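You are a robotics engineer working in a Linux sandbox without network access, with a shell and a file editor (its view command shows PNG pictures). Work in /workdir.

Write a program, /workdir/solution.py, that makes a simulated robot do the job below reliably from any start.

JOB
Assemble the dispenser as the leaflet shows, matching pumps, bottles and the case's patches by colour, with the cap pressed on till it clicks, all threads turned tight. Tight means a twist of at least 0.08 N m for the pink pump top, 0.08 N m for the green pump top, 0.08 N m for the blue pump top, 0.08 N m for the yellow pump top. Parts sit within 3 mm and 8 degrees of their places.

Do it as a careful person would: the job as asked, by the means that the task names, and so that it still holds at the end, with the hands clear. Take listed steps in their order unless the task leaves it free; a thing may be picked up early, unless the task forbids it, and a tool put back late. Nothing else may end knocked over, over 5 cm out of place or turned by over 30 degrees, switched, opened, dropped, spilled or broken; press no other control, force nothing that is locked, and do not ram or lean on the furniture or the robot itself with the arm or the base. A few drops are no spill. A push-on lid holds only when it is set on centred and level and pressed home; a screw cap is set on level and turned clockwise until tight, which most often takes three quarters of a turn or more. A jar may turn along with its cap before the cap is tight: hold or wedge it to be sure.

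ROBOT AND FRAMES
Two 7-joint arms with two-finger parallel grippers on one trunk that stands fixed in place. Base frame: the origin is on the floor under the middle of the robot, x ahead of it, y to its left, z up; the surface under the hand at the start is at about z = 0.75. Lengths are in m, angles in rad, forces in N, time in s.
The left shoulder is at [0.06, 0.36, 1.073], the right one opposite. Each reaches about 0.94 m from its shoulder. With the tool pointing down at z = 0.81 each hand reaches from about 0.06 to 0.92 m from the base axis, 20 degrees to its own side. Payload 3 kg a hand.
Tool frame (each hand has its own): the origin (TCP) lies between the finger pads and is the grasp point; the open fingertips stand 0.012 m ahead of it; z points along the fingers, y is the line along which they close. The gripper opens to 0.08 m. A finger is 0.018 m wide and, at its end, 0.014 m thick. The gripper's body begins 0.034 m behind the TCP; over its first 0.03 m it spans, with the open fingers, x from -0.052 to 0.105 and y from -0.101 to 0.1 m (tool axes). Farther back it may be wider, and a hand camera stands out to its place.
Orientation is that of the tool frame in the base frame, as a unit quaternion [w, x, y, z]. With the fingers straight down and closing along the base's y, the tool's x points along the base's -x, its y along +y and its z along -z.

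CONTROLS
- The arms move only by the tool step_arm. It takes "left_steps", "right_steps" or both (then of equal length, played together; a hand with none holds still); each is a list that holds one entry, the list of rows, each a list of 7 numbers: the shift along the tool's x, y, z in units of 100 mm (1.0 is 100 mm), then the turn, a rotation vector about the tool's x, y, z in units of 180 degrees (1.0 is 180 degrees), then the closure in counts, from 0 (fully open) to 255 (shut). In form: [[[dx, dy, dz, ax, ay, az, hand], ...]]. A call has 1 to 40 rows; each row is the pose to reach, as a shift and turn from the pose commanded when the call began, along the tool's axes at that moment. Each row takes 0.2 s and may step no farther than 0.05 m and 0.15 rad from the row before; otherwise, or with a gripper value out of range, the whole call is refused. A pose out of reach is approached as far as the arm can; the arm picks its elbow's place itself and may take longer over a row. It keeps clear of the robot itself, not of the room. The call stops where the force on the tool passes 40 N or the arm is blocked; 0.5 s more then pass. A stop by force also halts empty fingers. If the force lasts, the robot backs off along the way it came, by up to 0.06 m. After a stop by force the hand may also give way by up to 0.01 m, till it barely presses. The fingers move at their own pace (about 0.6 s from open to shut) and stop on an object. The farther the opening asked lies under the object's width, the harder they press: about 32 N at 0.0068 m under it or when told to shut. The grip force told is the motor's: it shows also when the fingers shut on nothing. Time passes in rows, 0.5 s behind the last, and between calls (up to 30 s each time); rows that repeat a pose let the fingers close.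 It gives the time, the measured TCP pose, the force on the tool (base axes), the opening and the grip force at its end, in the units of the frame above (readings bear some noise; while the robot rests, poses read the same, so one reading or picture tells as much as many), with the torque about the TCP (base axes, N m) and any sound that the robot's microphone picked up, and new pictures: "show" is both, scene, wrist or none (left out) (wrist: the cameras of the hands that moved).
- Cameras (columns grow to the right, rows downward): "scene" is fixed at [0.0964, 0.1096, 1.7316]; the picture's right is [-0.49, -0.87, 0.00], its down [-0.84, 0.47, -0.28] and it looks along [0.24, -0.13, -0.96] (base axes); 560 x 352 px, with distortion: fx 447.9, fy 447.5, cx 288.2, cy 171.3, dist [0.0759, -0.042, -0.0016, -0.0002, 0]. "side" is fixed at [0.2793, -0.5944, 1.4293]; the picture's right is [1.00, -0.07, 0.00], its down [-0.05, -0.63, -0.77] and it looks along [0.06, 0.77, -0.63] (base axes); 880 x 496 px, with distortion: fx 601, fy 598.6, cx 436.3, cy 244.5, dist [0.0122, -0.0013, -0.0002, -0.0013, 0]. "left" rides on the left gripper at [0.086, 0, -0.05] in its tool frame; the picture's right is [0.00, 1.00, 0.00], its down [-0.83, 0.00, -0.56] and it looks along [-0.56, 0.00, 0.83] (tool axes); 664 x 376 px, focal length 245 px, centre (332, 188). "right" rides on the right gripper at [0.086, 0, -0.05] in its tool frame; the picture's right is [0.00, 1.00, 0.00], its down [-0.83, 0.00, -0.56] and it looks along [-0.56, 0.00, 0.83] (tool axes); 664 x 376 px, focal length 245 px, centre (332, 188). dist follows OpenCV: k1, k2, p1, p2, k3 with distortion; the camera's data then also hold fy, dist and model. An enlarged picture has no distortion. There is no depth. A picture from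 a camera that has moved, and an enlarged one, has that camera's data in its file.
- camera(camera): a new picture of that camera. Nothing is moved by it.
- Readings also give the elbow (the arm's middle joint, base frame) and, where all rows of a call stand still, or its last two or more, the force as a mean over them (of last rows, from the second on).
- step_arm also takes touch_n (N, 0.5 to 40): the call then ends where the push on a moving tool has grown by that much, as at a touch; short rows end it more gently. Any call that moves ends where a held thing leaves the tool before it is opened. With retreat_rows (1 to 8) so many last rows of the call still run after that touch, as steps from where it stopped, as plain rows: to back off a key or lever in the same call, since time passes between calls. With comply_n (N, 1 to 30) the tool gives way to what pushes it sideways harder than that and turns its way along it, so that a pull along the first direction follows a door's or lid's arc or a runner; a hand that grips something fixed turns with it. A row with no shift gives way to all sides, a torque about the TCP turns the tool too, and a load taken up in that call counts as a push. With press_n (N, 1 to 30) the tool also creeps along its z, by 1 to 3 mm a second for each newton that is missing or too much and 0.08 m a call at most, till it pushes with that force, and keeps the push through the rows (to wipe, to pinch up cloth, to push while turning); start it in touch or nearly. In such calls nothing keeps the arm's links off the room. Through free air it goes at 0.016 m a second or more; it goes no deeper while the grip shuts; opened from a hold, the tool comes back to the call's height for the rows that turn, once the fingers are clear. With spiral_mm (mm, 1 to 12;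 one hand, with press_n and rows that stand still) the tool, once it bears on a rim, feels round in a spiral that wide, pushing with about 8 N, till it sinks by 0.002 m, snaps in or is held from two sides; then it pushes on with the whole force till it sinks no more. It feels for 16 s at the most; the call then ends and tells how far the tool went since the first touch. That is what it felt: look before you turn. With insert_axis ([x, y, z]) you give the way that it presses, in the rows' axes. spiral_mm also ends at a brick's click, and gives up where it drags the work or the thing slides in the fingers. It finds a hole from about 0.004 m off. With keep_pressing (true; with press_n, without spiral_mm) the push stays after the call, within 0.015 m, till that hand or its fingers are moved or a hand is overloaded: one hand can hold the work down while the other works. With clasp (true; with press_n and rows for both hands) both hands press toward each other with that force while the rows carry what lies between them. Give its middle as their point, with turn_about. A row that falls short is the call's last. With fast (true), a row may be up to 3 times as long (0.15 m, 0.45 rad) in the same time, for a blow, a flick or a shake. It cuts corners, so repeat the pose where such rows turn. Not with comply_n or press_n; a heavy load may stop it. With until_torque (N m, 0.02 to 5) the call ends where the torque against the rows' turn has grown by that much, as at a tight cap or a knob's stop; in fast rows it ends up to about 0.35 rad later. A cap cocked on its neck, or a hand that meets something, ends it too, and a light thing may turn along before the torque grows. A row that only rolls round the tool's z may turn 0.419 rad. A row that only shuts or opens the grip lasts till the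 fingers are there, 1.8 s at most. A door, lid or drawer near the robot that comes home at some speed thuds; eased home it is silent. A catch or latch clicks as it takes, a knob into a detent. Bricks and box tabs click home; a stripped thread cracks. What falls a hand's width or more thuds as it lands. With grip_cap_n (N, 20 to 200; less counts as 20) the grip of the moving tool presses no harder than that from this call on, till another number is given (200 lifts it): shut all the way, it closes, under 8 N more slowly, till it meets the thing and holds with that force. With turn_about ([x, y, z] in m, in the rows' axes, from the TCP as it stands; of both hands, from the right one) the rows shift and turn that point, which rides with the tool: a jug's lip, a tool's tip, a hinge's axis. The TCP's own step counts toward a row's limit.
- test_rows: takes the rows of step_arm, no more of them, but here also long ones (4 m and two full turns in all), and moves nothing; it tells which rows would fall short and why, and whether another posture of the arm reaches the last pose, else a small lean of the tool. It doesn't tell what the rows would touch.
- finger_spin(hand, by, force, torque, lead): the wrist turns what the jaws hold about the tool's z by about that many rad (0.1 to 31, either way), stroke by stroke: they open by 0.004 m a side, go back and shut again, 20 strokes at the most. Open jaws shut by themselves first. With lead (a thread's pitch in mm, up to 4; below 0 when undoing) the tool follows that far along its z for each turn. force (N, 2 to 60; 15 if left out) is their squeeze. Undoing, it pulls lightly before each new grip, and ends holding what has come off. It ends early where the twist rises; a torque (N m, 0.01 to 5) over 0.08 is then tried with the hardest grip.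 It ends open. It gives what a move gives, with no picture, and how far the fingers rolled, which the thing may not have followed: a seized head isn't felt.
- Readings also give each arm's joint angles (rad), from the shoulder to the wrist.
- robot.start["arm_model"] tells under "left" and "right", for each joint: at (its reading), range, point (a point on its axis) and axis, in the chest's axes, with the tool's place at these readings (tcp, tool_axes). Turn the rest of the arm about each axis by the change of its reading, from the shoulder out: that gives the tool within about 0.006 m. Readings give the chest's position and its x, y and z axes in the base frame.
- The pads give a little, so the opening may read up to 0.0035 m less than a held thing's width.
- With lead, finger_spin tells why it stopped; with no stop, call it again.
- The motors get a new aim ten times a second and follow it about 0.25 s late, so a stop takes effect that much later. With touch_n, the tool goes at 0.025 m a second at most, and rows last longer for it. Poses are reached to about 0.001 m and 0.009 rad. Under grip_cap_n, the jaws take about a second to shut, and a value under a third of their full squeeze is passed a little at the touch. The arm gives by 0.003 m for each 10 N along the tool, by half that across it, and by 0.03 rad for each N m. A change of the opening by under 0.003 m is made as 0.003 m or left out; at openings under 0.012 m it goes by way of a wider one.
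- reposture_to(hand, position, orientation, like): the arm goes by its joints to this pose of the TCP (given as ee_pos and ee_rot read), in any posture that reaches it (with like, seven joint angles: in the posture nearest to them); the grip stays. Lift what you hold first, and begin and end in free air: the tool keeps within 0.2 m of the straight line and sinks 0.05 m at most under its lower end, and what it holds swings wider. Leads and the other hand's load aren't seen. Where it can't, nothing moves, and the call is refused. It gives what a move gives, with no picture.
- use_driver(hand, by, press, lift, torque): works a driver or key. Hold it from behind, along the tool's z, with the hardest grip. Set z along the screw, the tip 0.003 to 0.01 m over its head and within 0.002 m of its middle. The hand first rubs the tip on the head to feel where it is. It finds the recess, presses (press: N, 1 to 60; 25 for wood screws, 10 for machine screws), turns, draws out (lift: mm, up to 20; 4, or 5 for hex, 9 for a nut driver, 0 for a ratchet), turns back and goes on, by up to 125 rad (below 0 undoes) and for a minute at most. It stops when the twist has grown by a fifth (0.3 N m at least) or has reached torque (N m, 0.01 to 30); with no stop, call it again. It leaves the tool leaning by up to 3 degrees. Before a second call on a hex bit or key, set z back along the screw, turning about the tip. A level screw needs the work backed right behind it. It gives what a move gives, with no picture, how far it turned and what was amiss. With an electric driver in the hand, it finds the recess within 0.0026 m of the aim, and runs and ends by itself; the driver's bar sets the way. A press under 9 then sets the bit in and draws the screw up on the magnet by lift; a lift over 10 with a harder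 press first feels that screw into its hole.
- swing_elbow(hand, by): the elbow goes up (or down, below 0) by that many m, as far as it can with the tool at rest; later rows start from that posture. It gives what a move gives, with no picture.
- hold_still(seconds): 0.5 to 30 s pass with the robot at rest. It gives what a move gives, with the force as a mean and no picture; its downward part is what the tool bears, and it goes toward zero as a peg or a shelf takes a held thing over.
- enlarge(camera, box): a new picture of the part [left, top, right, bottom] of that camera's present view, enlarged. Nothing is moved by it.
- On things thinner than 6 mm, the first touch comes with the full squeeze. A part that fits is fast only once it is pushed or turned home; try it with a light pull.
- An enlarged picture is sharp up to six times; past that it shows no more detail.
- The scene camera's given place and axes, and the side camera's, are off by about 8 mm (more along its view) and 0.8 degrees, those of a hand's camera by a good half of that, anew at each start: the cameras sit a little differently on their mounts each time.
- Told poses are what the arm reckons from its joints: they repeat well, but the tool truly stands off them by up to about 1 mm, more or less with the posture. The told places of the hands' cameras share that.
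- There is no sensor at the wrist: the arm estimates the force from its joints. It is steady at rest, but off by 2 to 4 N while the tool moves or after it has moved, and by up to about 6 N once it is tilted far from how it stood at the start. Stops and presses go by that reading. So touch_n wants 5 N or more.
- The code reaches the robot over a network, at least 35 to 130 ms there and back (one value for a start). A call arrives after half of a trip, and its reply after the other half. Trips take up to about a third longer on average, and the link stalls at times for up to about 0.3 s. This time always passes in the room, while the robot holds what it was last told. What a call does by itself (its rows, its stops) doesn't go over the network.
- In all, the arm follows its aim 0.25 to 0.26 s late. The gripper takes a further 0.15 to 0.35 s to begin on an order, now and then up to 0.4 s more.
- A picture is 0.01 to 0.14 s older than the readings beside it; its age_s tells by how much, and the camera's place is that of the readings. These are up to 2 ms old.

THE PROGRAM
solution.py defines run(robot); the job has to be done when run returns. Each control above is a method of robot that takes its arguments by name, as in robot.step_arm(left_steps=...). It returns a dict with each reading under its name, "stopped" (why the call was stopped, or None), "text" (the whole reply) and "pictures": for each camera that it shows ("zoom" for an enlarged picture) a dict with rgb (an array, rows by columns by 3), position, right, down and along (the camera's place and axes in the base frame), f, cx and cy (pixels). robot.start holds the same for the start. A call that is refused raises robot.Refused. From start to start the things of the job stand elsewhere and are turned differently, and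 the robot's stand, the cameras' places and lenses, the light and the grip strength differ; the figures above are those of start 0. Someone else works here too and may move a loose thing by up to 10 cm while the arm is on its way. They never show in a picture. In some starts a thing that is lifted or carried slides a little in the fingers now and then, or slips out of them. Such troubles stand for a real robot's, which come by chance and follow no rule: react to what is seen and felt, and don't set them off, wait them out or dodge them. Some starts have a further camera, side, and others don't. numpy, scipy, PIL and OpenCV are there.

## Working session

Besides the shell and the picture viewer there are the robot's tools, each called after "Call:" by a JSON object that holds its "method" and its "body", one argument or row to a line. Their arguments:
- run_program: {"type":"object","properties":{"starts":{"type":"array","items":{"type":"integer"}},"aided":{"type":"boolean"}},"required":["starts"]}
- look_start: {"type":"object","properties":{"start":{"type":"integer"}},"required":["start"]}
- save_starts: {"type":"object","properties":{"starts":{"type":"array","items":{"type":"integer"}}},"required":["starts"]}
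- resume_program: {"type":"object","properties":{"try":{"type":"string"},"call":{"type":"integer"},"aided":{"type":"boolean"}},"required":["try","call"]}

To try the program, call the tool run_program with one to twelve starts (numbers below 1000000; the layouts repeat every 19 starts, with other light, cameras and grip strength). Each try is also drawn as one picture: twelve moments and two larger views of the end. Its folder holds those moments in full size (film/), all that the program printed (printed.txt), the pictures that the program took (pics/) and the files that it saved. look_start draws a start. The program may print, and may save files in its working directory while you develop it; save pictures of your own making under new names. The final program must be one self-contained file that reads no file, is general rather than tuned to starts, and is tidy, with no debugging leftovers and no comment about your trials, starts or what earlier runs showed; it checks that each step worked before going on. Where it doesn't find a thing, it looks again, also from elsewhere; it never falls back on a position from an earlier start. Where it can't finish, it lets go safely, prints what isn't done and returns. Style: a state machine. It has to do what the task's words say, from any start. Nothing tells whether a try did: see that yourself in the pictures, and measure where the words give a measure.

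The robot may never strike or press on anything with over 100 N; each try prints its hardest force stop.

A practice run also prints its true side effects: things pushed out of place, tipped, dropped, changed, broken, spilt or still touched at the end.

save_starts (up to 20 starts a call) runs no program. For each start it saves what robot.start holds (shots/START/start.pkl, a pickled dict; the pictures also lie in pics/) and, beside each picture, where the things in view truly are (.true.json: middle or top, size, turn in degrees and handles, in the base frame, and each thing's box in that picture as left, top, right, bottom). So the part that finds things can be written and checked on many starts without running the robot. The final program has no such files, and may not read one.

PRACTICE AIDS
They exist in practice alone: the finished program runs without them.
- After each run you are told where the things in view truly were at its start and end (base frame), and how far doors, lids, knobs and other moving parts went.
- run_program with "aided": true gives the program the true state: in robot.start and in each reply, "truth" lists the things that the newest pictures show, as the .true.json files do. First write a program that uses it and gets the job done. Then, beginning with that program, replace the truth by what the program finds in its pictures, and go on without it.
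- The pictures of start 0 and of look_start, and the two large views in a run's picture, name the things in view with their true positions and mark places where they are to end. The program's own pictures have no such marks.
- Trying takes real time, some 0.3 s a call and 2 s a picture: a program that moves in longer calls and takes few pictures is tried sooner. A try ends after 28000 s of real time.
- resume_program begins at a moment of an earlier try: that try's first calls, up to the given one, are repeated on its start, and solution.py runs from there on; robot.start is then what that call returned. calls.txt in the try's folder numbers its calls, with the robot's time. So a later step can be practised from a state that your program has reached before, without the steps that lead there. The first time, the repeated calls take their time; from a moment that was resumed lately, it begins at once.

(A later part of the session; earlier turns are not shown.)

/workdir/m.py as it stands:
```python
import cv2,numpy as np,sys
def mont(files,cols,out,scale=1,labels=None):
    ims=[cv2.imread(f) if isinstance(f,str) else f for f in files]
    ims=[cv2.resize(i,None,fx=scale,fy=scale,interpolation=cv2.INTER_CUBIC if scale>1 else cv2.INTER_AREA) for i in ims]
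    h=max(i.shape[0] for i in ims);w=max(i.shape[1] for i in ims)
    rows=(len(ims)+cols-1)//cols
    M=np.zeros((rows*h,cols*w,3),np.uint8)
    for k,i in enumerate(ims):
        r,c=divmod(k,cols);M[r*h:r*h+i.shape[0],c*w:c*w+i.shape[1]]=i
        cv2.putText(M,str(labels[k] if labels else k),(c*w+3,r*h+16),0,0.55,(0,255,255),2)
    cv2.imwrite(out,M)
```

View /workdir/v1.png

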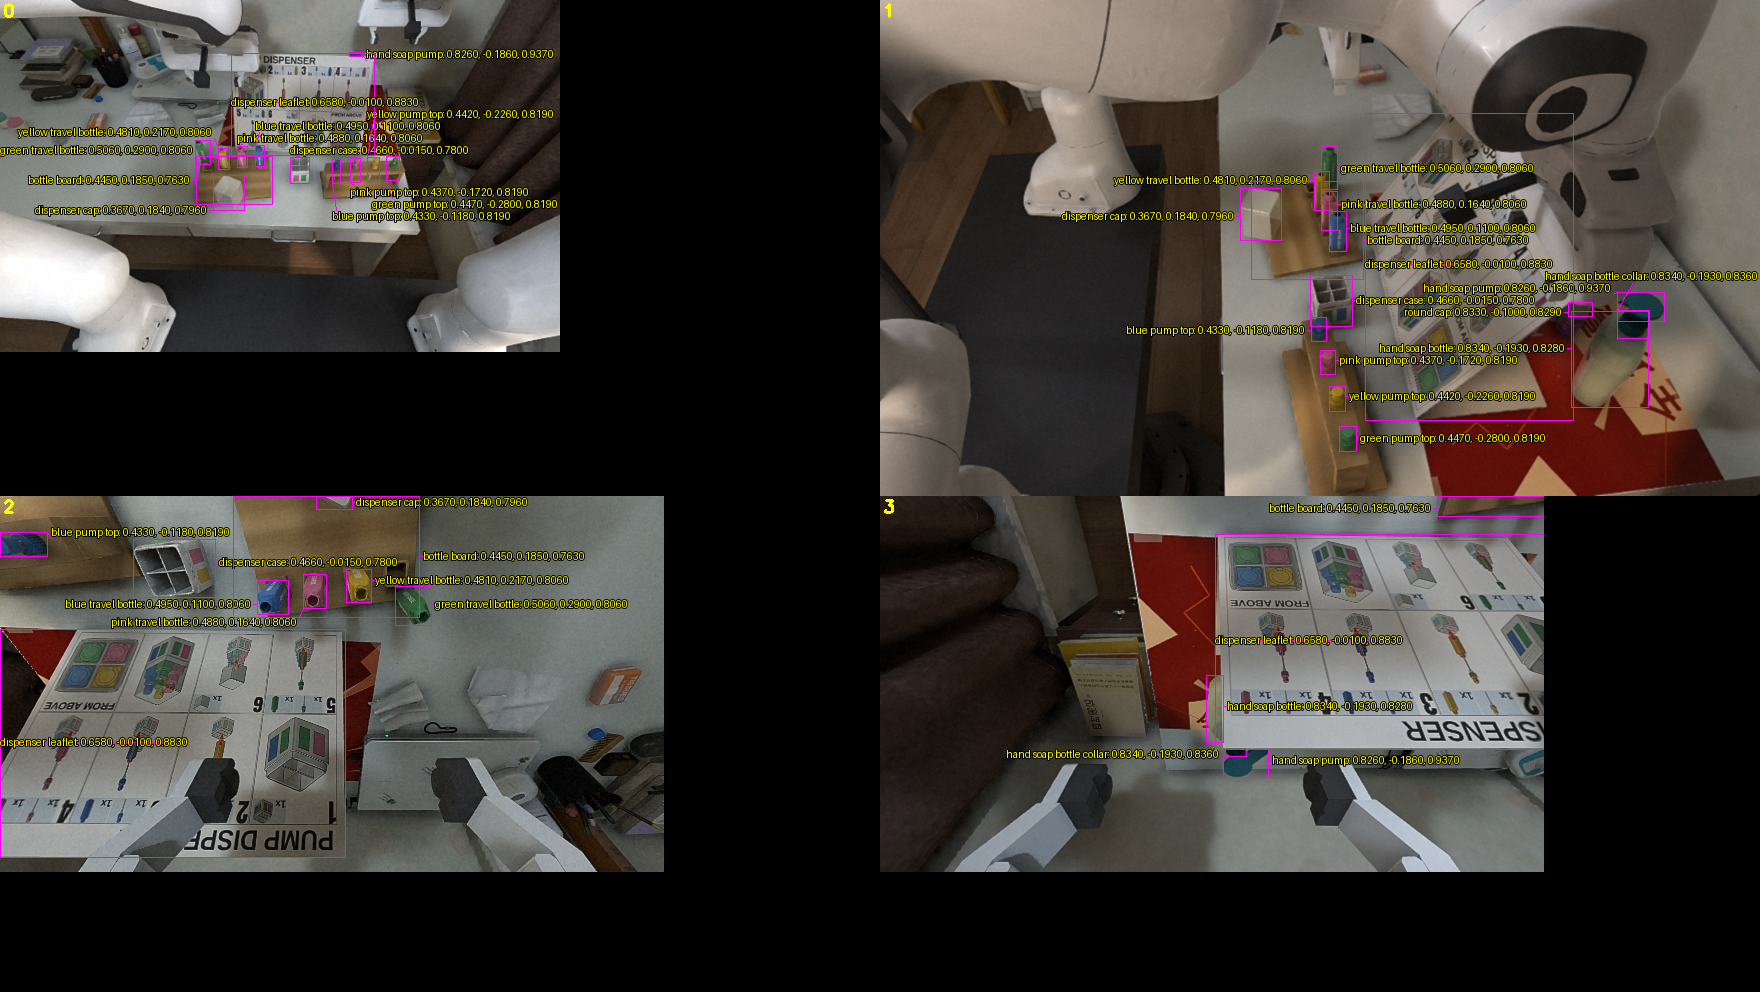

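View /workdir/v2.png

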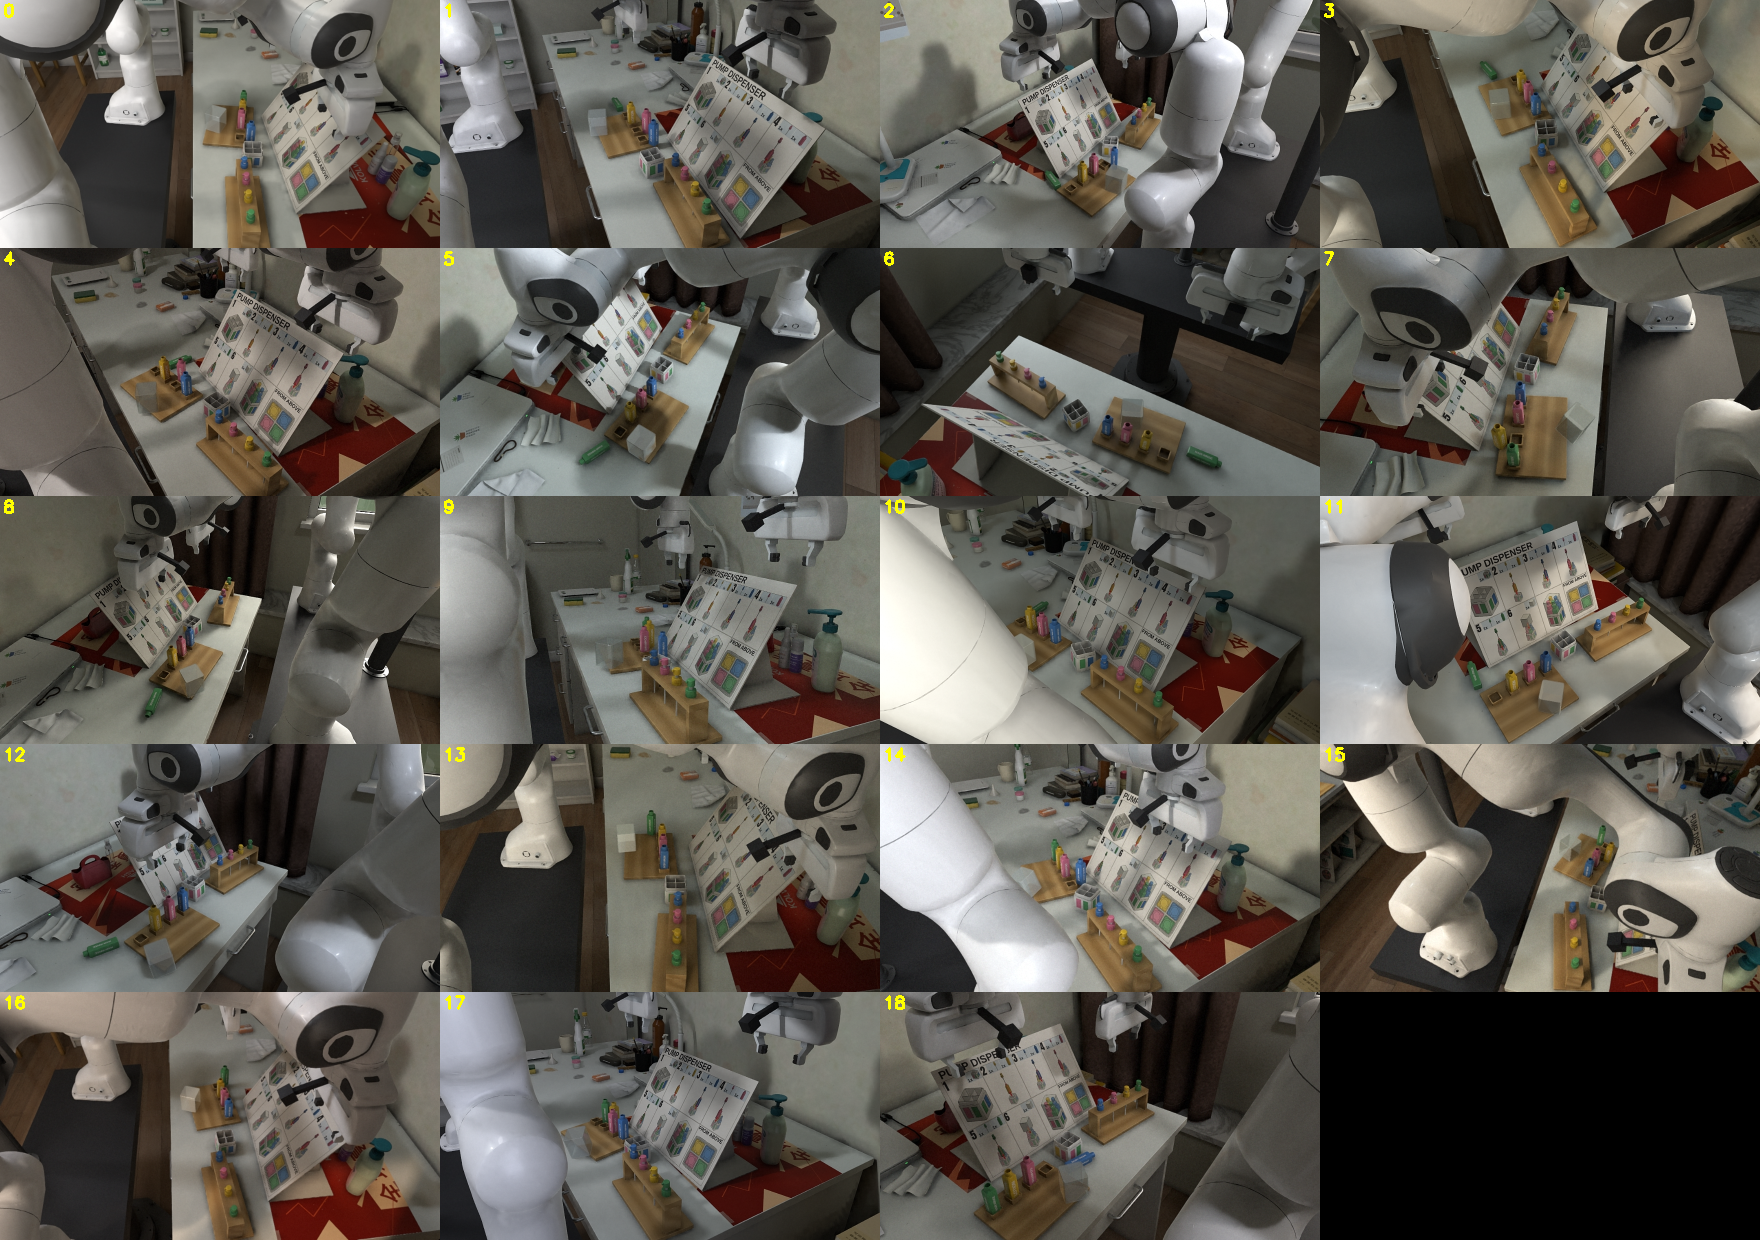

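```bash
cd /workdir; cat > t2.py <<'E'
import pickle,numpy as np
from scipy.spatial.transform import Rotation as Rot
np.set_printoptions(precision=4,suppress=True,linewidth=200)
for s in range(19):
    st=pickle.load(open(f'shots/{s}/start.pkl','rb'))
    for h in ('left','right'):
        p=st['pictures'][h]; q=st[h+'_ee_rot']
        R=Rot.from_quat([q[1],q[2],q[3],q[0]]).as_matrix()
        print(s,h[0],R.T@(p['position']-st[h+'_ee_pos']),R.T@p['right'],R.T@p['along'],p['f'],p['cx'],p['cy'],p.get('dist'),p['rgb'].shape[:2], end=' | ' if h=='left' else '\n') if h=='left' else print(R.T@(p['position']-st[h+'_ee_pos']),p['f'], st['pictures']['scene']['position'],st['pictures']['scene']['f'])
E
python3 t2.py; python3 -c "
from m import *
mont([f'shots/{s}/pics/000_left.png' for s in range(12)],3,'v2.png',0.9)
"; which gcc g++ cc; pip list 2>/dev/null | head -40
```

```text
0 l [ 0.0857  0.0004 -0.0508] [-0.0011  1.      0.0015] [-0.5619 -0.0019  0.8272] 245.2 332.0 188.0 None (376, 664) | [ 0.0863  0.0013 -0.051 ] 245.2 [0.0964 0.1096 1.7316] 447.9
1 l [ 0.0867 -0.0001 -0.0507] [ 0.0001  1.     -0.0003] [-0.5646  0.0003  0.8254] 245.2 332.0 188.0 None (376, 664) | [ 0.0867 -0.001  -0.0509] 245.2 [ 0.2091 -0.0853  1.7538] 477.1
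2 l [ 0.0856 -0.0001 -0.0506] [ 0.001   1.     -0.0001] [-0.5631  0.0006  0.8264] 245.2 332.0 188.0 None (376, 664) | [ 0.0853  0.0005 -0.0509] 245.2 [ 0.1107 -0.1161  1.6929] 323.0
3 l [ 0.0859 -0.0009 -0.0508] [ 0.0008  1.     -0.0008] [-0.562   0.0011  0.8271] 245.2 332.0 188.0 None (376, 664) | [ 0.0854 -0.0009 -0.0509] 245.2 [0.1635 0.094  1.7457] 367.8
4 l [ 0.0868  0.0003 -0.0507] [ 0.0003  1.     -0.0006] [-0.5626  0.0007  0.8267] 245.2 332.0 188.0 None (376, 664) | [ 0.087  -0.0003 -0.0507] 245.2 [ 0.0809 -0.0712  1.7106] 477.1
5 l [ 0.0869 -0.0005 -0.0508] [-0.0008  1.      0.0018] [-0.5612 -0.002   0.8277] 245.2 332.0 188.0 None (376, 664) | [ 0.0864 -0.0009 -0.051 ] 245.2 [0.0444 0.0795 1.7496] 477.1
6 l [ 0.0861 -0.0005 -0.0506] [ 0.0006  1.     -0.0012] [-0.5635  0.0013  0.8262] 245.2 332.0 188.0 None (376, 664) | [ 0.0847 -0.0007 -0.0492] 245.2 [0.4262 0.0486 1.7577] 477.1
7 l [ 0.0866  0.0002 -0.0506] [0.0003 1.     0.0009] [-0.5628 -0.0005  0.8265] 245.2 332.0 188.0 None (376, 664) | [ 0.0871  0.0004 -0.0504] 245.2 [ 0.0679 -0.1173  1.699 ] 477.1
8 l [ 0.0857  0.0001 -0.0506] [-0.001   1.      0.0012] [-0.5631 -0.0015  0.8263] 245.2 332.0 188.0 None (376, 664) | [ 0.0855  0.0008 -0.0507] 245.2 [0.1304 0.0176 1.7441] 477.1
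9 l [ 0.0856  0.0005 -0.0509] [0.0004 1.     0.0001] [-0.5618  0.0001  0.8272] 245.2 332.0 188.0 None (376, 664) | [ 0.0861  0.0005 -0.0508] 245.2 [ 0.287  -0.0138  1.7603] 477.1
10 l [ 0.0854 -0.0002 -0.0507] [-0.0002  1.     -0.0003] [-0.5624  0.0001  0.8269] 245.2 332.0 188.0 None (376, 664) | [ 0.0852  0.0007 -0.0507] 245.2 [ 0.0871 -0.0613  1.7234] 477.1
11 l [ 0.086  -0.0005 -0.0503] [ 0.0006  1.     -0.0004] [-0.563   0.0006  0.8265] 245.2 332.0 188.0 None (376, 664) | [ 0.0854 -0.0003 -0.0505] 245.2 [ 0.488  -0.0955  1.7804] 477.1
12 l [ 0.0869  0.0002 -0.0504] [ 0.0002  1.     -0.0011] [-0.5619  0.0011  0.8273] 245.2 332.0 188.0 None (376, 664) | [ 0.0869  0.     -0.0509] 245.2 [0.6206 0.3373 2.1012] 438.3
13 l [ 0.0865 -0.0006 -0.0509] [0.0001 1.     0.0001] [-0.5615 -0.0001  0.8275] 245.2 332.0 188.0 None (376, 664) | [ 0.086  -0.001  -0.0505] 245.2 [-0.0857 -0.0369  2.0207] 477.1
14 l [ 0.0871  0.0002 -0.0506] [ 0.0005  1.     -0.0008] [-0.5629  0.0009  0.8265] 245.2 332.0 188.0 None (376, 664) | [ 0.0869 -0.0003 -0.0511] 245.2 [0.2254 0.0972 1.7714] 416.8
15 l [ 0.0867  0.0002 -0.0506] [-0.0017  1.     -0.0013] [-0.5612  0.0001  0.8276] 245.2 332.0 188.0 None (376, 664) | [ 0.0869 -0.0002 -0.0507] 245.2 [ 0.0563 -0.1225  1.7165] 477.1
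16 l [ 0.0858 -0.0001 -0.0508] [ 0.      1.     -0.0001] [-0.5613  0.0002  0.8276] 245.2 332.0 188.0 None (376, 664) | [ 0.0853  0.0001 -0.0506] 245.2 [-0.0828  0.0031  1.4989] 285.3
17 l [ 0.0869  0.0007 -0.0507] [-0.0005  1.     -0.0021] [-0.5632  0.0014  0.8264] 245.2 332.0 188.0 None (376, 664) | [ 0.0873  0.     -0.0507] 245.2 [ 0.219  -0.0727  1.7898] 477.1
18 l [ 0.086  -0.0006 -0.051 ] [-0.0005  1.      0.0006] [-0.5637 -0.0008  0.826 ] 245.2 332.0 188.0 None (376, 664) | [ 0.0857 -0.0007 -0.0511] 245.2 [0.6125 0.0297 2.0621] 477.1which: no gcc in (/usr/local/sbin:/usr/local/bin:/usr/sbin:/usr/bin:/sbin:/bin)
which: no g++ in (/usr/local/sbin:/usr/local/bin:/usr/sbin:/usr/bin:/sbin:/bin)
which: no cc in (/usr/local/sbin:/usr/local/bin:/usr/sbin:/usr/bin:/sbin:/bin)
```

View /workdir/v2.png

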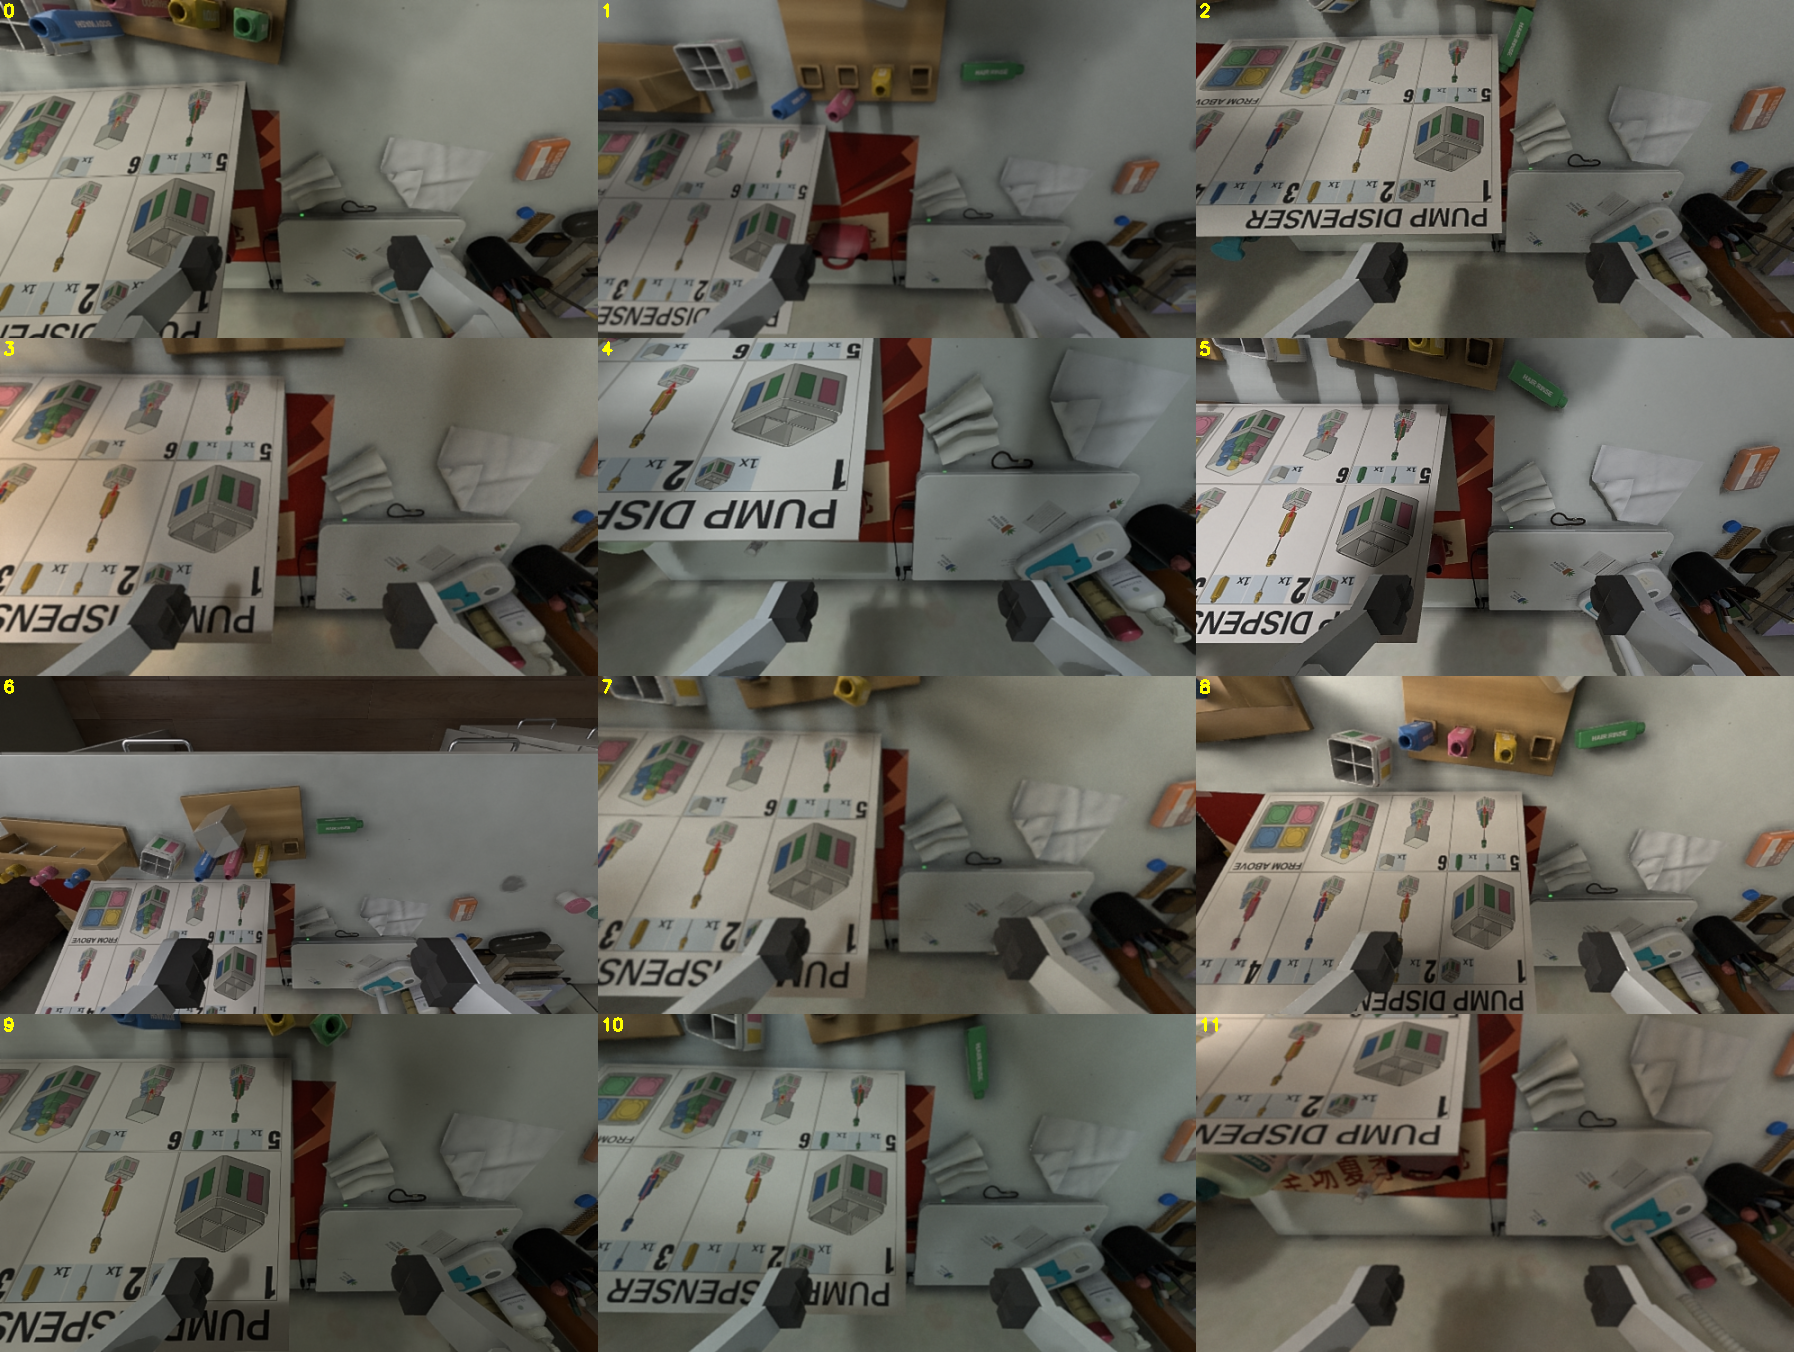

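```bash
mkdir -p /workdir/dev; cd /workdir/dev; cat > xlib.py <<'E'
import numpy as np, cv2, pickle, time
from scipy.spatial.transform import Rotation as Rot
np.set_printoptions(precision=4,suppress=True,linewidth=200)
RD=np.diag([-1.,1,-1])
def Rz(a): return Rot.from_rotvec([0,0,a]).as_matrix()
def Ry(a): return Rot.from_rotvec([0,a,0]).as_matrix()
def Rx(a): return Rot.from_rotvec([a,0,0]).as_matrix()
def down(yaw=0,pitch=0): return Rz(np.radians(yaw))@RD@Ry(np.radians(pitch))
def R_of(q): return Rot.from_quat([q[1],q[2],q[3],q[0]]).as_matrix()
class X:
    def __init__(s,robot):
        s.robot=robot; s.r=robot.start; s.log=[]; s.cl={'left':0,'right':0}; s.truth={}
        s.take(robot.start,'start')
        for h in s.cl: s.cl[h]=0 if s.r[h+'_grip_width']>0.078 else 255
    def take(s,r,tag=''):
        if 'left_ee_pos' in r: s.r=r
        for t in r.get('truth',[]): s.truth[t['name']]=t
        e={k:v for k,v in s.r.items() if k not in('pictures','text','truth','arm_model')}
        e['pictures']={k:dict(v,rgb=cv2.imencode('.png',v['rgb'])[1]) for k,v in r.get('pictures',{}).items()}
        e['tag']=tag; e['truth']=r.get('truth'); s.log.append(e)
        return r
    def save(s): pickle.dump(s.log,open('log.pkl','wb'))
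    def pose(s,h): return np.array(s.r[h+'_ee_pos']),R_of(s.r[h+'_ee_rot'])
    def rows(s,h,p,R,cl,step,ang,hold=0):
        p0,R0=s.pose(h); d=R0.T@(np.array(p)-p0); w=Rot.from_matrix(R0.T@R).as_rotvec()
        n=max(1,int(np.ceil(max(np.linalg.norm(d)/step,np.linalg.norm(w)/ang))))
        rr=[[*(d*k/n*10),*(w*k/n/np.pi),cl] for k in range(1,n+1)]
        rr+= [rr[-1]]*hold
        return [[float(x) for x in r] for r in rr]
    def go(s,h,p=None,R=None,cl=None,step=0.04,ang=0.14,hold=0,say=False,**kw):
        p0,R0=s.pose(h)
        p=p0 if p is None else np.array(p); R=R0 if R is None else R
        if cl is not None: s.cl[h]=cl
        while True:
            rr=s.rows(h,p,R,s.cl[h],step,ang,hold)
            r=s.take(s.robot.step_arm(**{h+'_steps':[rr[:40]]},**kw),'go')
            if len(rr)<=40 or r['stopped']: break
        if r['stopped'] or say: s.say(h,r,p,R)
        return r
    def say(s,h,r,p=None,R=None):
        p1,R1=s.pose(h)
        ex={k:v for k,v in r.items() if not k.startswith(('left_','right_','chest','pictures','text','truth','head','left joints','right joints','time_s'))}
        print('t=%.1f'%r['time_s'],h,p1,'' if p is None else ('err',(p1-p)*1e3,np.degrees(Rot.from_matrix(R1@R.T).as_rotvec()).round(2)),'F',r[h+'_wrist_force'],'T',r[h+'_ft_torque'],'w',r[h+'_grip_width'],r[h+'_gripper_force'],ex)
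    def width(s,h,w,**kw):
        s.cl[h]=int(np.clip(round(255*(1-w/0.08)),0,255))
        r=s.take(s.robot.step_arm(**{h+'_steps':[[[0,0,0,0,0,0,s.cl[h]]]]},**kw),'grip'); return r
    def cam(s,c,tag=''): return s.take(s.robot.camera(camera=c),tag or c)['pictures'][c]
    def zoom(s,c,box,tag=''): return s.take(s.robot.enlarge(camera=c,box=[int(b) for b in box]),tag or 'zoom '+c)['pictures']['zoom']
    def zoom_at(s,h,P,k,tag=''):
        p,R=s.pose(h); q=R.T@(np.array(P)-p)-[0.086,0,-0.0507]
        z=q@[-0.5628,0,0.8266]; u=332+245.2*q[1]/z; v=188+245.2*(q@[-0.8266,0,-0.5628])/z
        a,b=332/k,188/k; u=np.clip(u,a,664-a); v=np.clip(v,b,376-b)
        return s.zoom(h,[u-a,v-b,u+a,v+b],tag)
    def look(s,h,P,d,yaw,pitch=0,**kw):
        R=down(yaw,pitch); c=np.array(P)-d*(R@[-0.5628,0,0.8266])
        return s.go(h,c-R@[0.086,0,-0.0507],R,**kw)
    def T(s,n):
        k=[k for k in s.truth if n in k][0]; return s.truth[k]
    def tell(s,*names):
        for n in names:
            t=s.T(n); print('   truth',t['name'],t['centre'],t.get('yaw'),t.get('tilt'),t.get('foot_top_z'))
E
cat > e1.py <<'E'
def run(robot):
    x=X(robot); t0=time.time()
    x.go('right',[0.40,-0.35,1.1],down(0),say=True)
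    x.go('left',[0.40,0.3,1.1],down(0),say=True)
    for h,sg in (('left',1),('right',-1)):
        for p,yaw,pitch in [((0.30,0.22*sg+0.05,1.05),0,0),((0.30,0.05,1.05),0,0),((0.42,0.05,1.05),0,0),((0.35,0.1*sg+0.05,0.95),0,0),((0.4,0.15*sg+0.05,1.0),-60*sg,0),((0.4,0.05,1.0),50*sg,0),((0.4,0.1*sg+0.05,1.05),-100*sg,0),((0.4,0.05,1.05),0,25)]:
            x.go(h,p,down(yaw,pitch),say=True); x.go(h,p,down(yaw,pitch),say=True); x.cam(h,'cal')
        x.go(h,[0.38,0.4*sg,1.0],down(0))
        for w in (0.08,0.05,0.02,0):
            x.say(h,x.width(h,w)); x.cam(h,'fing'); x.zoom(h,[200,230,464,376],'fingz')
        x.width(h,0.08)
    print(time.time()-t0)
    # the hands look at each other
    x.go('left',[0.40,0.12,1.05],down(0))
    x.go('right',[0.40,-0.2,1.1],down(90,0)); x.go('right',[0.40,-0.15,1.13],down(90,-45),say=True); x.cam('right','hand')
    x.go('left',[0.40,0.12,1.05],down(-90)); x.cam('right','hand'); x.zoom_at('right',[0.4,0.12,1.07],3,'hand')
    x.width('left',0.02);x.zoom_at('left',[0.4,0.12,1.05],3,'hand');x.zoom_at('right',[0.4,0.12,1.07],3,'hand')
    x.go('left',[0.40,0.12,1.05],down(0)); x.zoom_at('right',[0.4,0.12,1.07],3,'hand')
    x.save()
E
cat > mk.sh <<'E'
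#!/bin/sh
cd /workdir/dev; cat xlib.py $1 > ../solution.py
E
chmod +x mk.sh; ./mk.sh e1.py
```

```text
(no output)
```

Call:
{"method": "run_program", "body": {
  "starts": [0],
  "aided": true
}}

```text
start 0: the program ran to its end; ended at 96 s after 90 calls; force stops 0; side effects: none; picture: runs/004_start0/film.png
truly, at the start (base frame, m): dispenser case middle [0.423, 0.054, 0.78], turned -96.0 degrees; pink travel bottle middle [0.406, 0.194, 0.806], turned -101.0 degrees; green travel bottle middle [0.426, 0.3, 0.806], turned -101.0 degrees; blue travel bottle middle [0.427, 0.125, 0.806], turned 100.0 degrees; yellow travel bottle middle [0.416, 0.247, 0.806], turned -101.0 degrees; pink pump top middle [0.379, -0.102, 0.819], turned -93.0 degrees; green pump top middle [0.374, -0.21, 0.819], turned -93.0 degrees; blue pump top middle [0.381, -0.048, 0.819], turned -93.0 degrees; yellow pump top middle [0.376, -0.156, 0.819], turned -93.0 degrees; dispenser cap middle [0.32, 0.217, 0.796], turned -120.0 degrees; hand soap pump middle [0.776, -0.136, 0.937], slid to -0.0 (shut 0.0, open 0.013); dispenser leaflet middle [0.596, 0.068, 0.883], turned -88.0 degrees; hand soap bottle collar middle [0.784, -0.143, 0.836], turned -132.0 degrees; pump rack middle [0.378, -0.129, 0.794], turned -93.0 degrees; crumpled tissue middle [0.672, 0.369, 0.757], its own corners [[0.605, 0.382, 0.76], [0.658, 0.305, 0.758], [0.738, 0.349, 0.756], [0.703, 0.436, 0.755]], 74% lying open; pointed cap middle [0.777, -0.015, 0.841], turned -90.0 degrees
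truly, at the end (base frame, m): dispenser case middle [0.423, 0.054, 0.78], turned -96.0 degrees; pink travel bottle middle [0.406, 0.194, 0.806], turned -101.0 degrees; green travel bottle middle [0.426, 0.3, 0.806], turned -101.0 degrees; blue travel bottle middle [0.427, 0.125, 0.806], turned 100.0 degrees; yellow travel bottle middle [0.416, 0.247, 0.806], turned -101.0 degrees; pink pump top middle [0.379, -0.102, 0.819], turned -93.0 degrees; green pump top middle [0.374, -0.21, 0.819], turned -93.0 degrees; blue pump top middle [0.381, -0.048, 0.819], turned -93.0 degrees; yellow pump top middle [0.376, -0.156, 0.819], turned -93.0 degrees; dispenser cap middle [0.32, 0.217, 0.796], turned -120.0 degrees; dispenser leaflet middle [0.596, 0.068, 0.883], turned -88.0 degrees; bottle board middle [0.371, 0.228, 0.763], turned -101.0 degrees; pump rack middle [0.378, -0.129, 0.794], turned -93.0 degrees; right desk drawer middle [0.44, 0.047, 0.649], slid to 0.0 (shut 0.0, open 0.35); hand soap pump middle [0.776, -0.136, 0.937], slid to -0.0 (shut 0.0, open 0.013)
truly, parts that move: hand soap pump slides from 0 (shut) to 13 (open) mm: -0 at the start, -0 to -0 on the way, -0 at the end; right desk drawer slides from 0 (shut) to 350 (open) mm: 0 at the start, 0 to 0 on the way, 0 at the end
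-0.5]), array([0.  , 0.  , 0.11])) F [-0.7, 0.8, -0.1] T [-0.14, -0.02, -0.01] w 0.0799 0.1 {'stopped': None}
t=51.5 right [ 0.3503 -0.0501  0.9497] ('err', array([ 0.3, -0.1, -0.3]), array([ 0.23, -0.11,  0.11])) F [0.3, 0.6, 1.4] T [-0.04, 0.05, -0.07] w 0.0799 0.1 {'stopped': None}
t=52.3 right [ 0.3503 -0.0501  0.9499] ('err', array([ 0.3, -0.1, -0.1]), array([0.  , 0.  , 0.11])) F [0.1, -0.5, 1.4] T [0.11, 0.04, -0.06] w 0.0799 0.0 {'stopped': None}
t=54.7 right [ 0.3989 -0.0996  1.0008] ('err', array([-1.1,  0.4,  0.8]), array([ 0.06, -0.1 ,  0.  ])) F [-0.8, -0.5, 0.1] T [0.03, 0.08, 0.01] w 0.0799 0.0 {'stopped': None}
t=55.5 right [ 0.4004 -0.1001  0.9995] ('err', array([ 0.4, -0.1, -0.5]), array([ 0.06, -0.1 , -0.25])) F [0.2, -0.4, 0.8] T [-0.03, 0.11, -0.1] w 0.0799 0.0 {'stopped': None}
t=59.2 right [0.3997 0.0494 0.9996] ('err', array([-0.3, -0.6, -0.4]), array([-0.11,  0.3 , -0.31])) F [0.3, -1.0, -0.5] T [0.15, 0.08, 0.01] w 0.0799 0.0 {'stopped': None}
t=60.0 right [0.4004 0.0501 0.9996] ('err', array([ 0.4,  0.1, -0.4]), array([-0.35, -0.21,  0.31])) F [0.1, -0.7, 0.7] T [0.13, -0.01, -0.11] w 0.0799 0.1 {'stopped': None}
t=64.6 right [ 0.4002 -0.0494  1.0498] ('err', array([ 0.2,  0.6, -0.2]), array([0.4 , 0.12, 0.14])) F [-0.2, 0.2, -0.3] T [-0.1, 0.01, -0.05] w 0.0799 0.0 {'stopped': None}
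t=65.4 right [ 0.3994 -0.0506  1.0503] ('err', array([-0.6, -0.6,  0.3]), array([-0.31, -0.19, -0.18])) F [0.1, 0.3, -0.2] T [0.03, 0.03, 0.0] w 0.0799 0.0 {'stopped': None}
t=68.8 right [0.3997 0.0507 1.0507] ('err', array([-0.3,  0.7,  0.7]), array([ 0.09, -0.04, -0.14])) F [-0.4, -1.5, -0.4] T [0.14, -0.06, -0.13] w 0.0799 0.1 {'stopped': None}
t=69.6 right [0.4008 0.0493 1.0499] ('err', array([ 0.8, -0.7, -0.1]), array([ 0.22, -0.18, -0.05])) F [-0.7, -1.6, 0.4] T [0.08, -0.07, -0.22] w 0.0799 0.0 {'stopped': None}
t=73.6 right [ 0.3811 -0.4001  1.0013]  F [-0.9, -0.2, 0.9] T [0.0, -0.06, 0.02] w 0.0799 0.1 {'stopped': None}
t=75.1 right [ 0.3811 -0.4001  1.0013]  F [-1.0, -0.2, 0.8] T [0.0, -0.06, 0.03] w 0.0502 0.2 {'stopped': None}
t=76.6 right [ 0.3811 -0.4     1.0013]  F [-1.0, -0.2, 0.8] T [0.0, -0.07, 0.03] w 0.0201 0.0 {'stopped': None}
t=78.1 right [ 0.3811 -0.4001  1.0013]  F [-0.9, -0.3, 0.8] T [-0.01, -0.06, 0.03] w 0.0 25.2 {'stopped': None}
85.49616360664368
t=87.1 right [ 0.4005 -0.1505  1.1298] ('err', array([ 0.5, -0.5, -0.2]), array([ 0.  ,  0.05, -0.33])) F [-0.1, -1.0, 0.0] T [-0.09, 0.05, 0.17] w 0.0795 0.0 {'stopped': None}
```

```bash
cd /workdir; head -20 runs/004_start0/printed.txt | cut -c1-150; cat > dev/ld.py <<'E'
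import pickle,cv2,numpy as np,sys
sys.path.insert(0,'/workdir'); sys.path.insert(0,'/workdir/dev')
from m import mont
from xlib import *
def load(run):
    L=pickle.load(open(f'/workdir/runs/{run}/log.pkl','rb'))
    for e in L:
        for p in e['pictures'].values(): p['rgb']=cv2.imdecode(p['rgb'],1)
    return L
def pics(L,tag): return [(e,p) for e in L if e['tag']==tag for p in e['pictures'].values()]
bgr=lambda p:np.ascontiguousarray(p['rgb'][...,::-1])
E
cat > t3.py <<'E'
from dev.ld import *
L=load('004_start0')
for i,(e,p) in enumerate(pics(L,'cal')):
    h='left' if i<8 else 'right'
    R=R_of(e[h+'_ee_rot']); print(h,R.T@(p['position']-e[h+'_ee_pos']),R.T@p['right'],R.T@p['along'])
mont([bgr(p) for e,p in pics(L,'hand')]+[bgr(p) for e,p in pics(L,'fingz')][1:4],3,'v1.png')
E
python3 t3.py
```

```text
t=2.3 right [ 0.3989 -0.3496  1.0993] ('err', array([-1.1,  0.4, -0.7]), array([ 0.23, -0.11,  0.11])) F [-0.5, 1.3, -0.2] T [-0.21, -0.13, -0.11] w 0
t=3.7 left [0.3992 0.3003 1.1006] ('err', array([-0.8,  0.3,  0.6]), array([ 0.  , -0.34,  0.11])) F [2.1, 0.8, -0.5] T [-0.01, 0.28, -0.09] w 0.0799 
t=4.9 left [0.2993 0.2697 1.0496] ('err', array([-0.7, -0.3, -0.4]), array([0.  , 0.34, 0.  ])) F [1.4, 1.4, 0.2] T [0.01, 0.23, -0.08] w 0.0799 0.0 {
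t=5.8 left [0.3011 0.2701 1.0501] ('err', array([1.1, 0.1, 0.1]), array([0.11, 0.11, 0.  ])) F [0.6, 0.6, 0.2] T [-0.03, 0.15, 0.01] w 0.0799 0.1 {'st
t=7.7 left [0.2987 0.0498 1.051 ] ('err', array([-1.3, -0.2,  1. ]), array([0.46, 0.  , 0.  ])) F [-0.3, 1.2, -0.8] T [-0.04, -0.06, -0.06] w 0.0799 0
t=8.5 left [0.3    0.0503 1.0504] ('err', array([0. , 0.3, 0.4]), array([-0.57, -0.23,  0.  ])) F [-0.1, 0.8, -0.2] T [-0.05, -0.11, 0.04] w 0.0799 0.
t=10.1 left [0.4211 0.0495 1.0491] ('err', array([ 1.1, -0.5, -0.9]), array([ 0.23,  0.23, -0.11])) F [-0.6, -0.1, -0.6] T [0.15, -0.07, -0.06] w 0.07
t=10.9 left [0.42   0.0504 1.0501] ('err', array([0. , 0.4, 0.1]), array([ 0.11,  0.  , -0.11])) F [1.2, 0.1, -1.1] T [0.26, 0.14, -0.1] w 0.0799 0.1 
t=12.5 left [0.3495 0.1496 0.9489] ('err', array([-0.5, -0.4, -1.1]), array([-0.69, -0.23, -0.11])) F [0.6, -0.6, 0.2] T [0.24, 0.09, -0.01] w 0.0799 
t=13.3 left [0.3503 0.1493 0.9505] ('err', array([ 0.3, -0.7,  0.5]), array([ 0.11,  0.  , -0.11])) F [0.7, -0.2, -0.6] T [0.1, 0.17, -0.07] w 0.0799 
t=15.7 left [0.3996 0.2001 1.0001] ('err', array([-0.4,  0.1,  0.1]), array([ 0.27,  0.24, -0.  ])) F [0.1, 0.3, -1.3] T [0.1, 0.08, -0.02] w 0.0799 0
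t=16.5 left [0.3997 0.2001 1.0002] ('err', array([-0.3,  0.1,  0.2]), array([-0.02, -0.26,  0.25])) F [-0.1, 0.0, -0.3] T [0.15, 0.08, -0.07] w 0.0799
t=20.3 left [0.4002 0.0499 1.    ] ('err', array([ 0.2, -0.1,  0. ]), array([-0.05,  0.1 ,  0.16])) F [0.7, 1.2, 0.3] T [0.01, 0.09, 0.04] w 0.0799 0.
t=21.1 left [0.4002 0.05   0.9998] ('err', array([ 0.2,  0. , -0.2]), array([-0.05,  0.1 ,  0.05])) F [0.7, 1.2, 0.2] T [0.01, 0.07, 0.04] w 0.0799 0.
t=25.7 left [0.4001 0.1497 1.0501] ('err', array([ 0.1, -0.3,  0.1]), array([-0.09, -0.07, -0.14])) F [0.4, -0.9, -1.7] T [0.23, -0.03, -0.01] w 0.079
t=26.5 left [0.4002 0.1498 1.0501] ('err', array([ 0.2, -0.2,  0.1]), array([-0.09, -0.07,  0.1 ])) F [0.3, -0.7, -1.5] T [0.22, -0.04, -0.02] w 0.079
t=29.9 left [0.4001 0.0505 1.0496] ('err', array([ 0.1,  0.5, -0.4]), array([ 0.31,  0.07, -0.19])) F [-0.3, 0.7, 0.3] T [0.06, 0.04, 0.08] w 0.0799 0
t=30.7 left [0.3998 0.0497 1.0495] ('err', array([-0.2, -0.3, -0.5]), array([-0.02,  0.29, -0.11])) F [0.1, -0.3, 0.0] T [0.03, 0.06, 0.06] w 0.0799 0
t=35.6 left [0.3786 0.4002 1.0001]  F [0.0, -1.0, -0.3] T [0.14, 0.03, 0.04] w 0.0799 0.1 {'stopped': None}
t=37.3 left [0.3786 0.4001 1.0002]  F [0.0, -1.0, -0.5] T [0.14, 0.03, 0.05] w 0.0502 0.0 {'stopped': None}
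left [ 0.0861  0.0009 -0.0509] [-0.0006  1.      0.002 ] [-0.5632 -0.0021  0.8264]
left [ 0.0856  0.0007 -0.0508] [-0.0009  1.0001  0.0013] [-0.5611 -0.0015  0.8277]
left [ 0.0857  0.0003 -0.0507] [0.     1.     0.0009] [-0.5616 -0.0006  0.8275]
left [ 0.0856  0.0007 -0.0506] [0.0001 1.     0.0018] [-0.5618 -0.0014  0.8273]
left [ 0.0864  0.0007 -0.0505] [0.0007 1.0001 0.0013] [-0.5631 -0.0007  0.8264]
left [ 0.0852 -0.0003 -0.0509] [0.0001 1.     0.0003] [-0.5614 -0.0002  0.8276]
left [ 0.0871  0.0005 -0.0505] [-0.0011  1.      0.0004] [-0.564  -0.0009  0.8257]
left [ 0.0858  0.0005 -0.0508] [-0.002   1.      0.0016] [-0.5626 -0.0025  0.8267]
right [ 0.0862  0.0009 -0.0509] [-0.0013  1.      0.0016] [-0.5623 -0.002   0.827 ]
right [ 0.0859  0.0011 -0.0504] [-0.0011  1.      0.0014] [-0.5623 -0.0017  0.827 ]
right [ 0.0864  0.0013 -0.0512] [-0.0014  1.      0.0016] [-0.562  -0.0021  0.8271]
right [ 0.0861  0.0014 -0.051 ] [-0.0015  1.      0.0019] [-0.5618 -0.0024  0.8273]
right [ 0.0852  0.0003 -0.0509] [-0.0009  1.      0.001 ] [-0.5606 -0.0014  0.8281]
right [ 0.0873  0.001  -0.0508] [-0.0002  1.      0.0014] [-0.5625 -0.0014  0.8268]
right [ 0.085  -0.0006 -0.0507] [-0.0004  1.     -0.0016] [-0.5616  0.0011  0.8275]
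right [ 0.0864  0.0011 -0.0506] [-0.0003  1.      0.0011] [-0.5617 -0.0011  0.8273]
```

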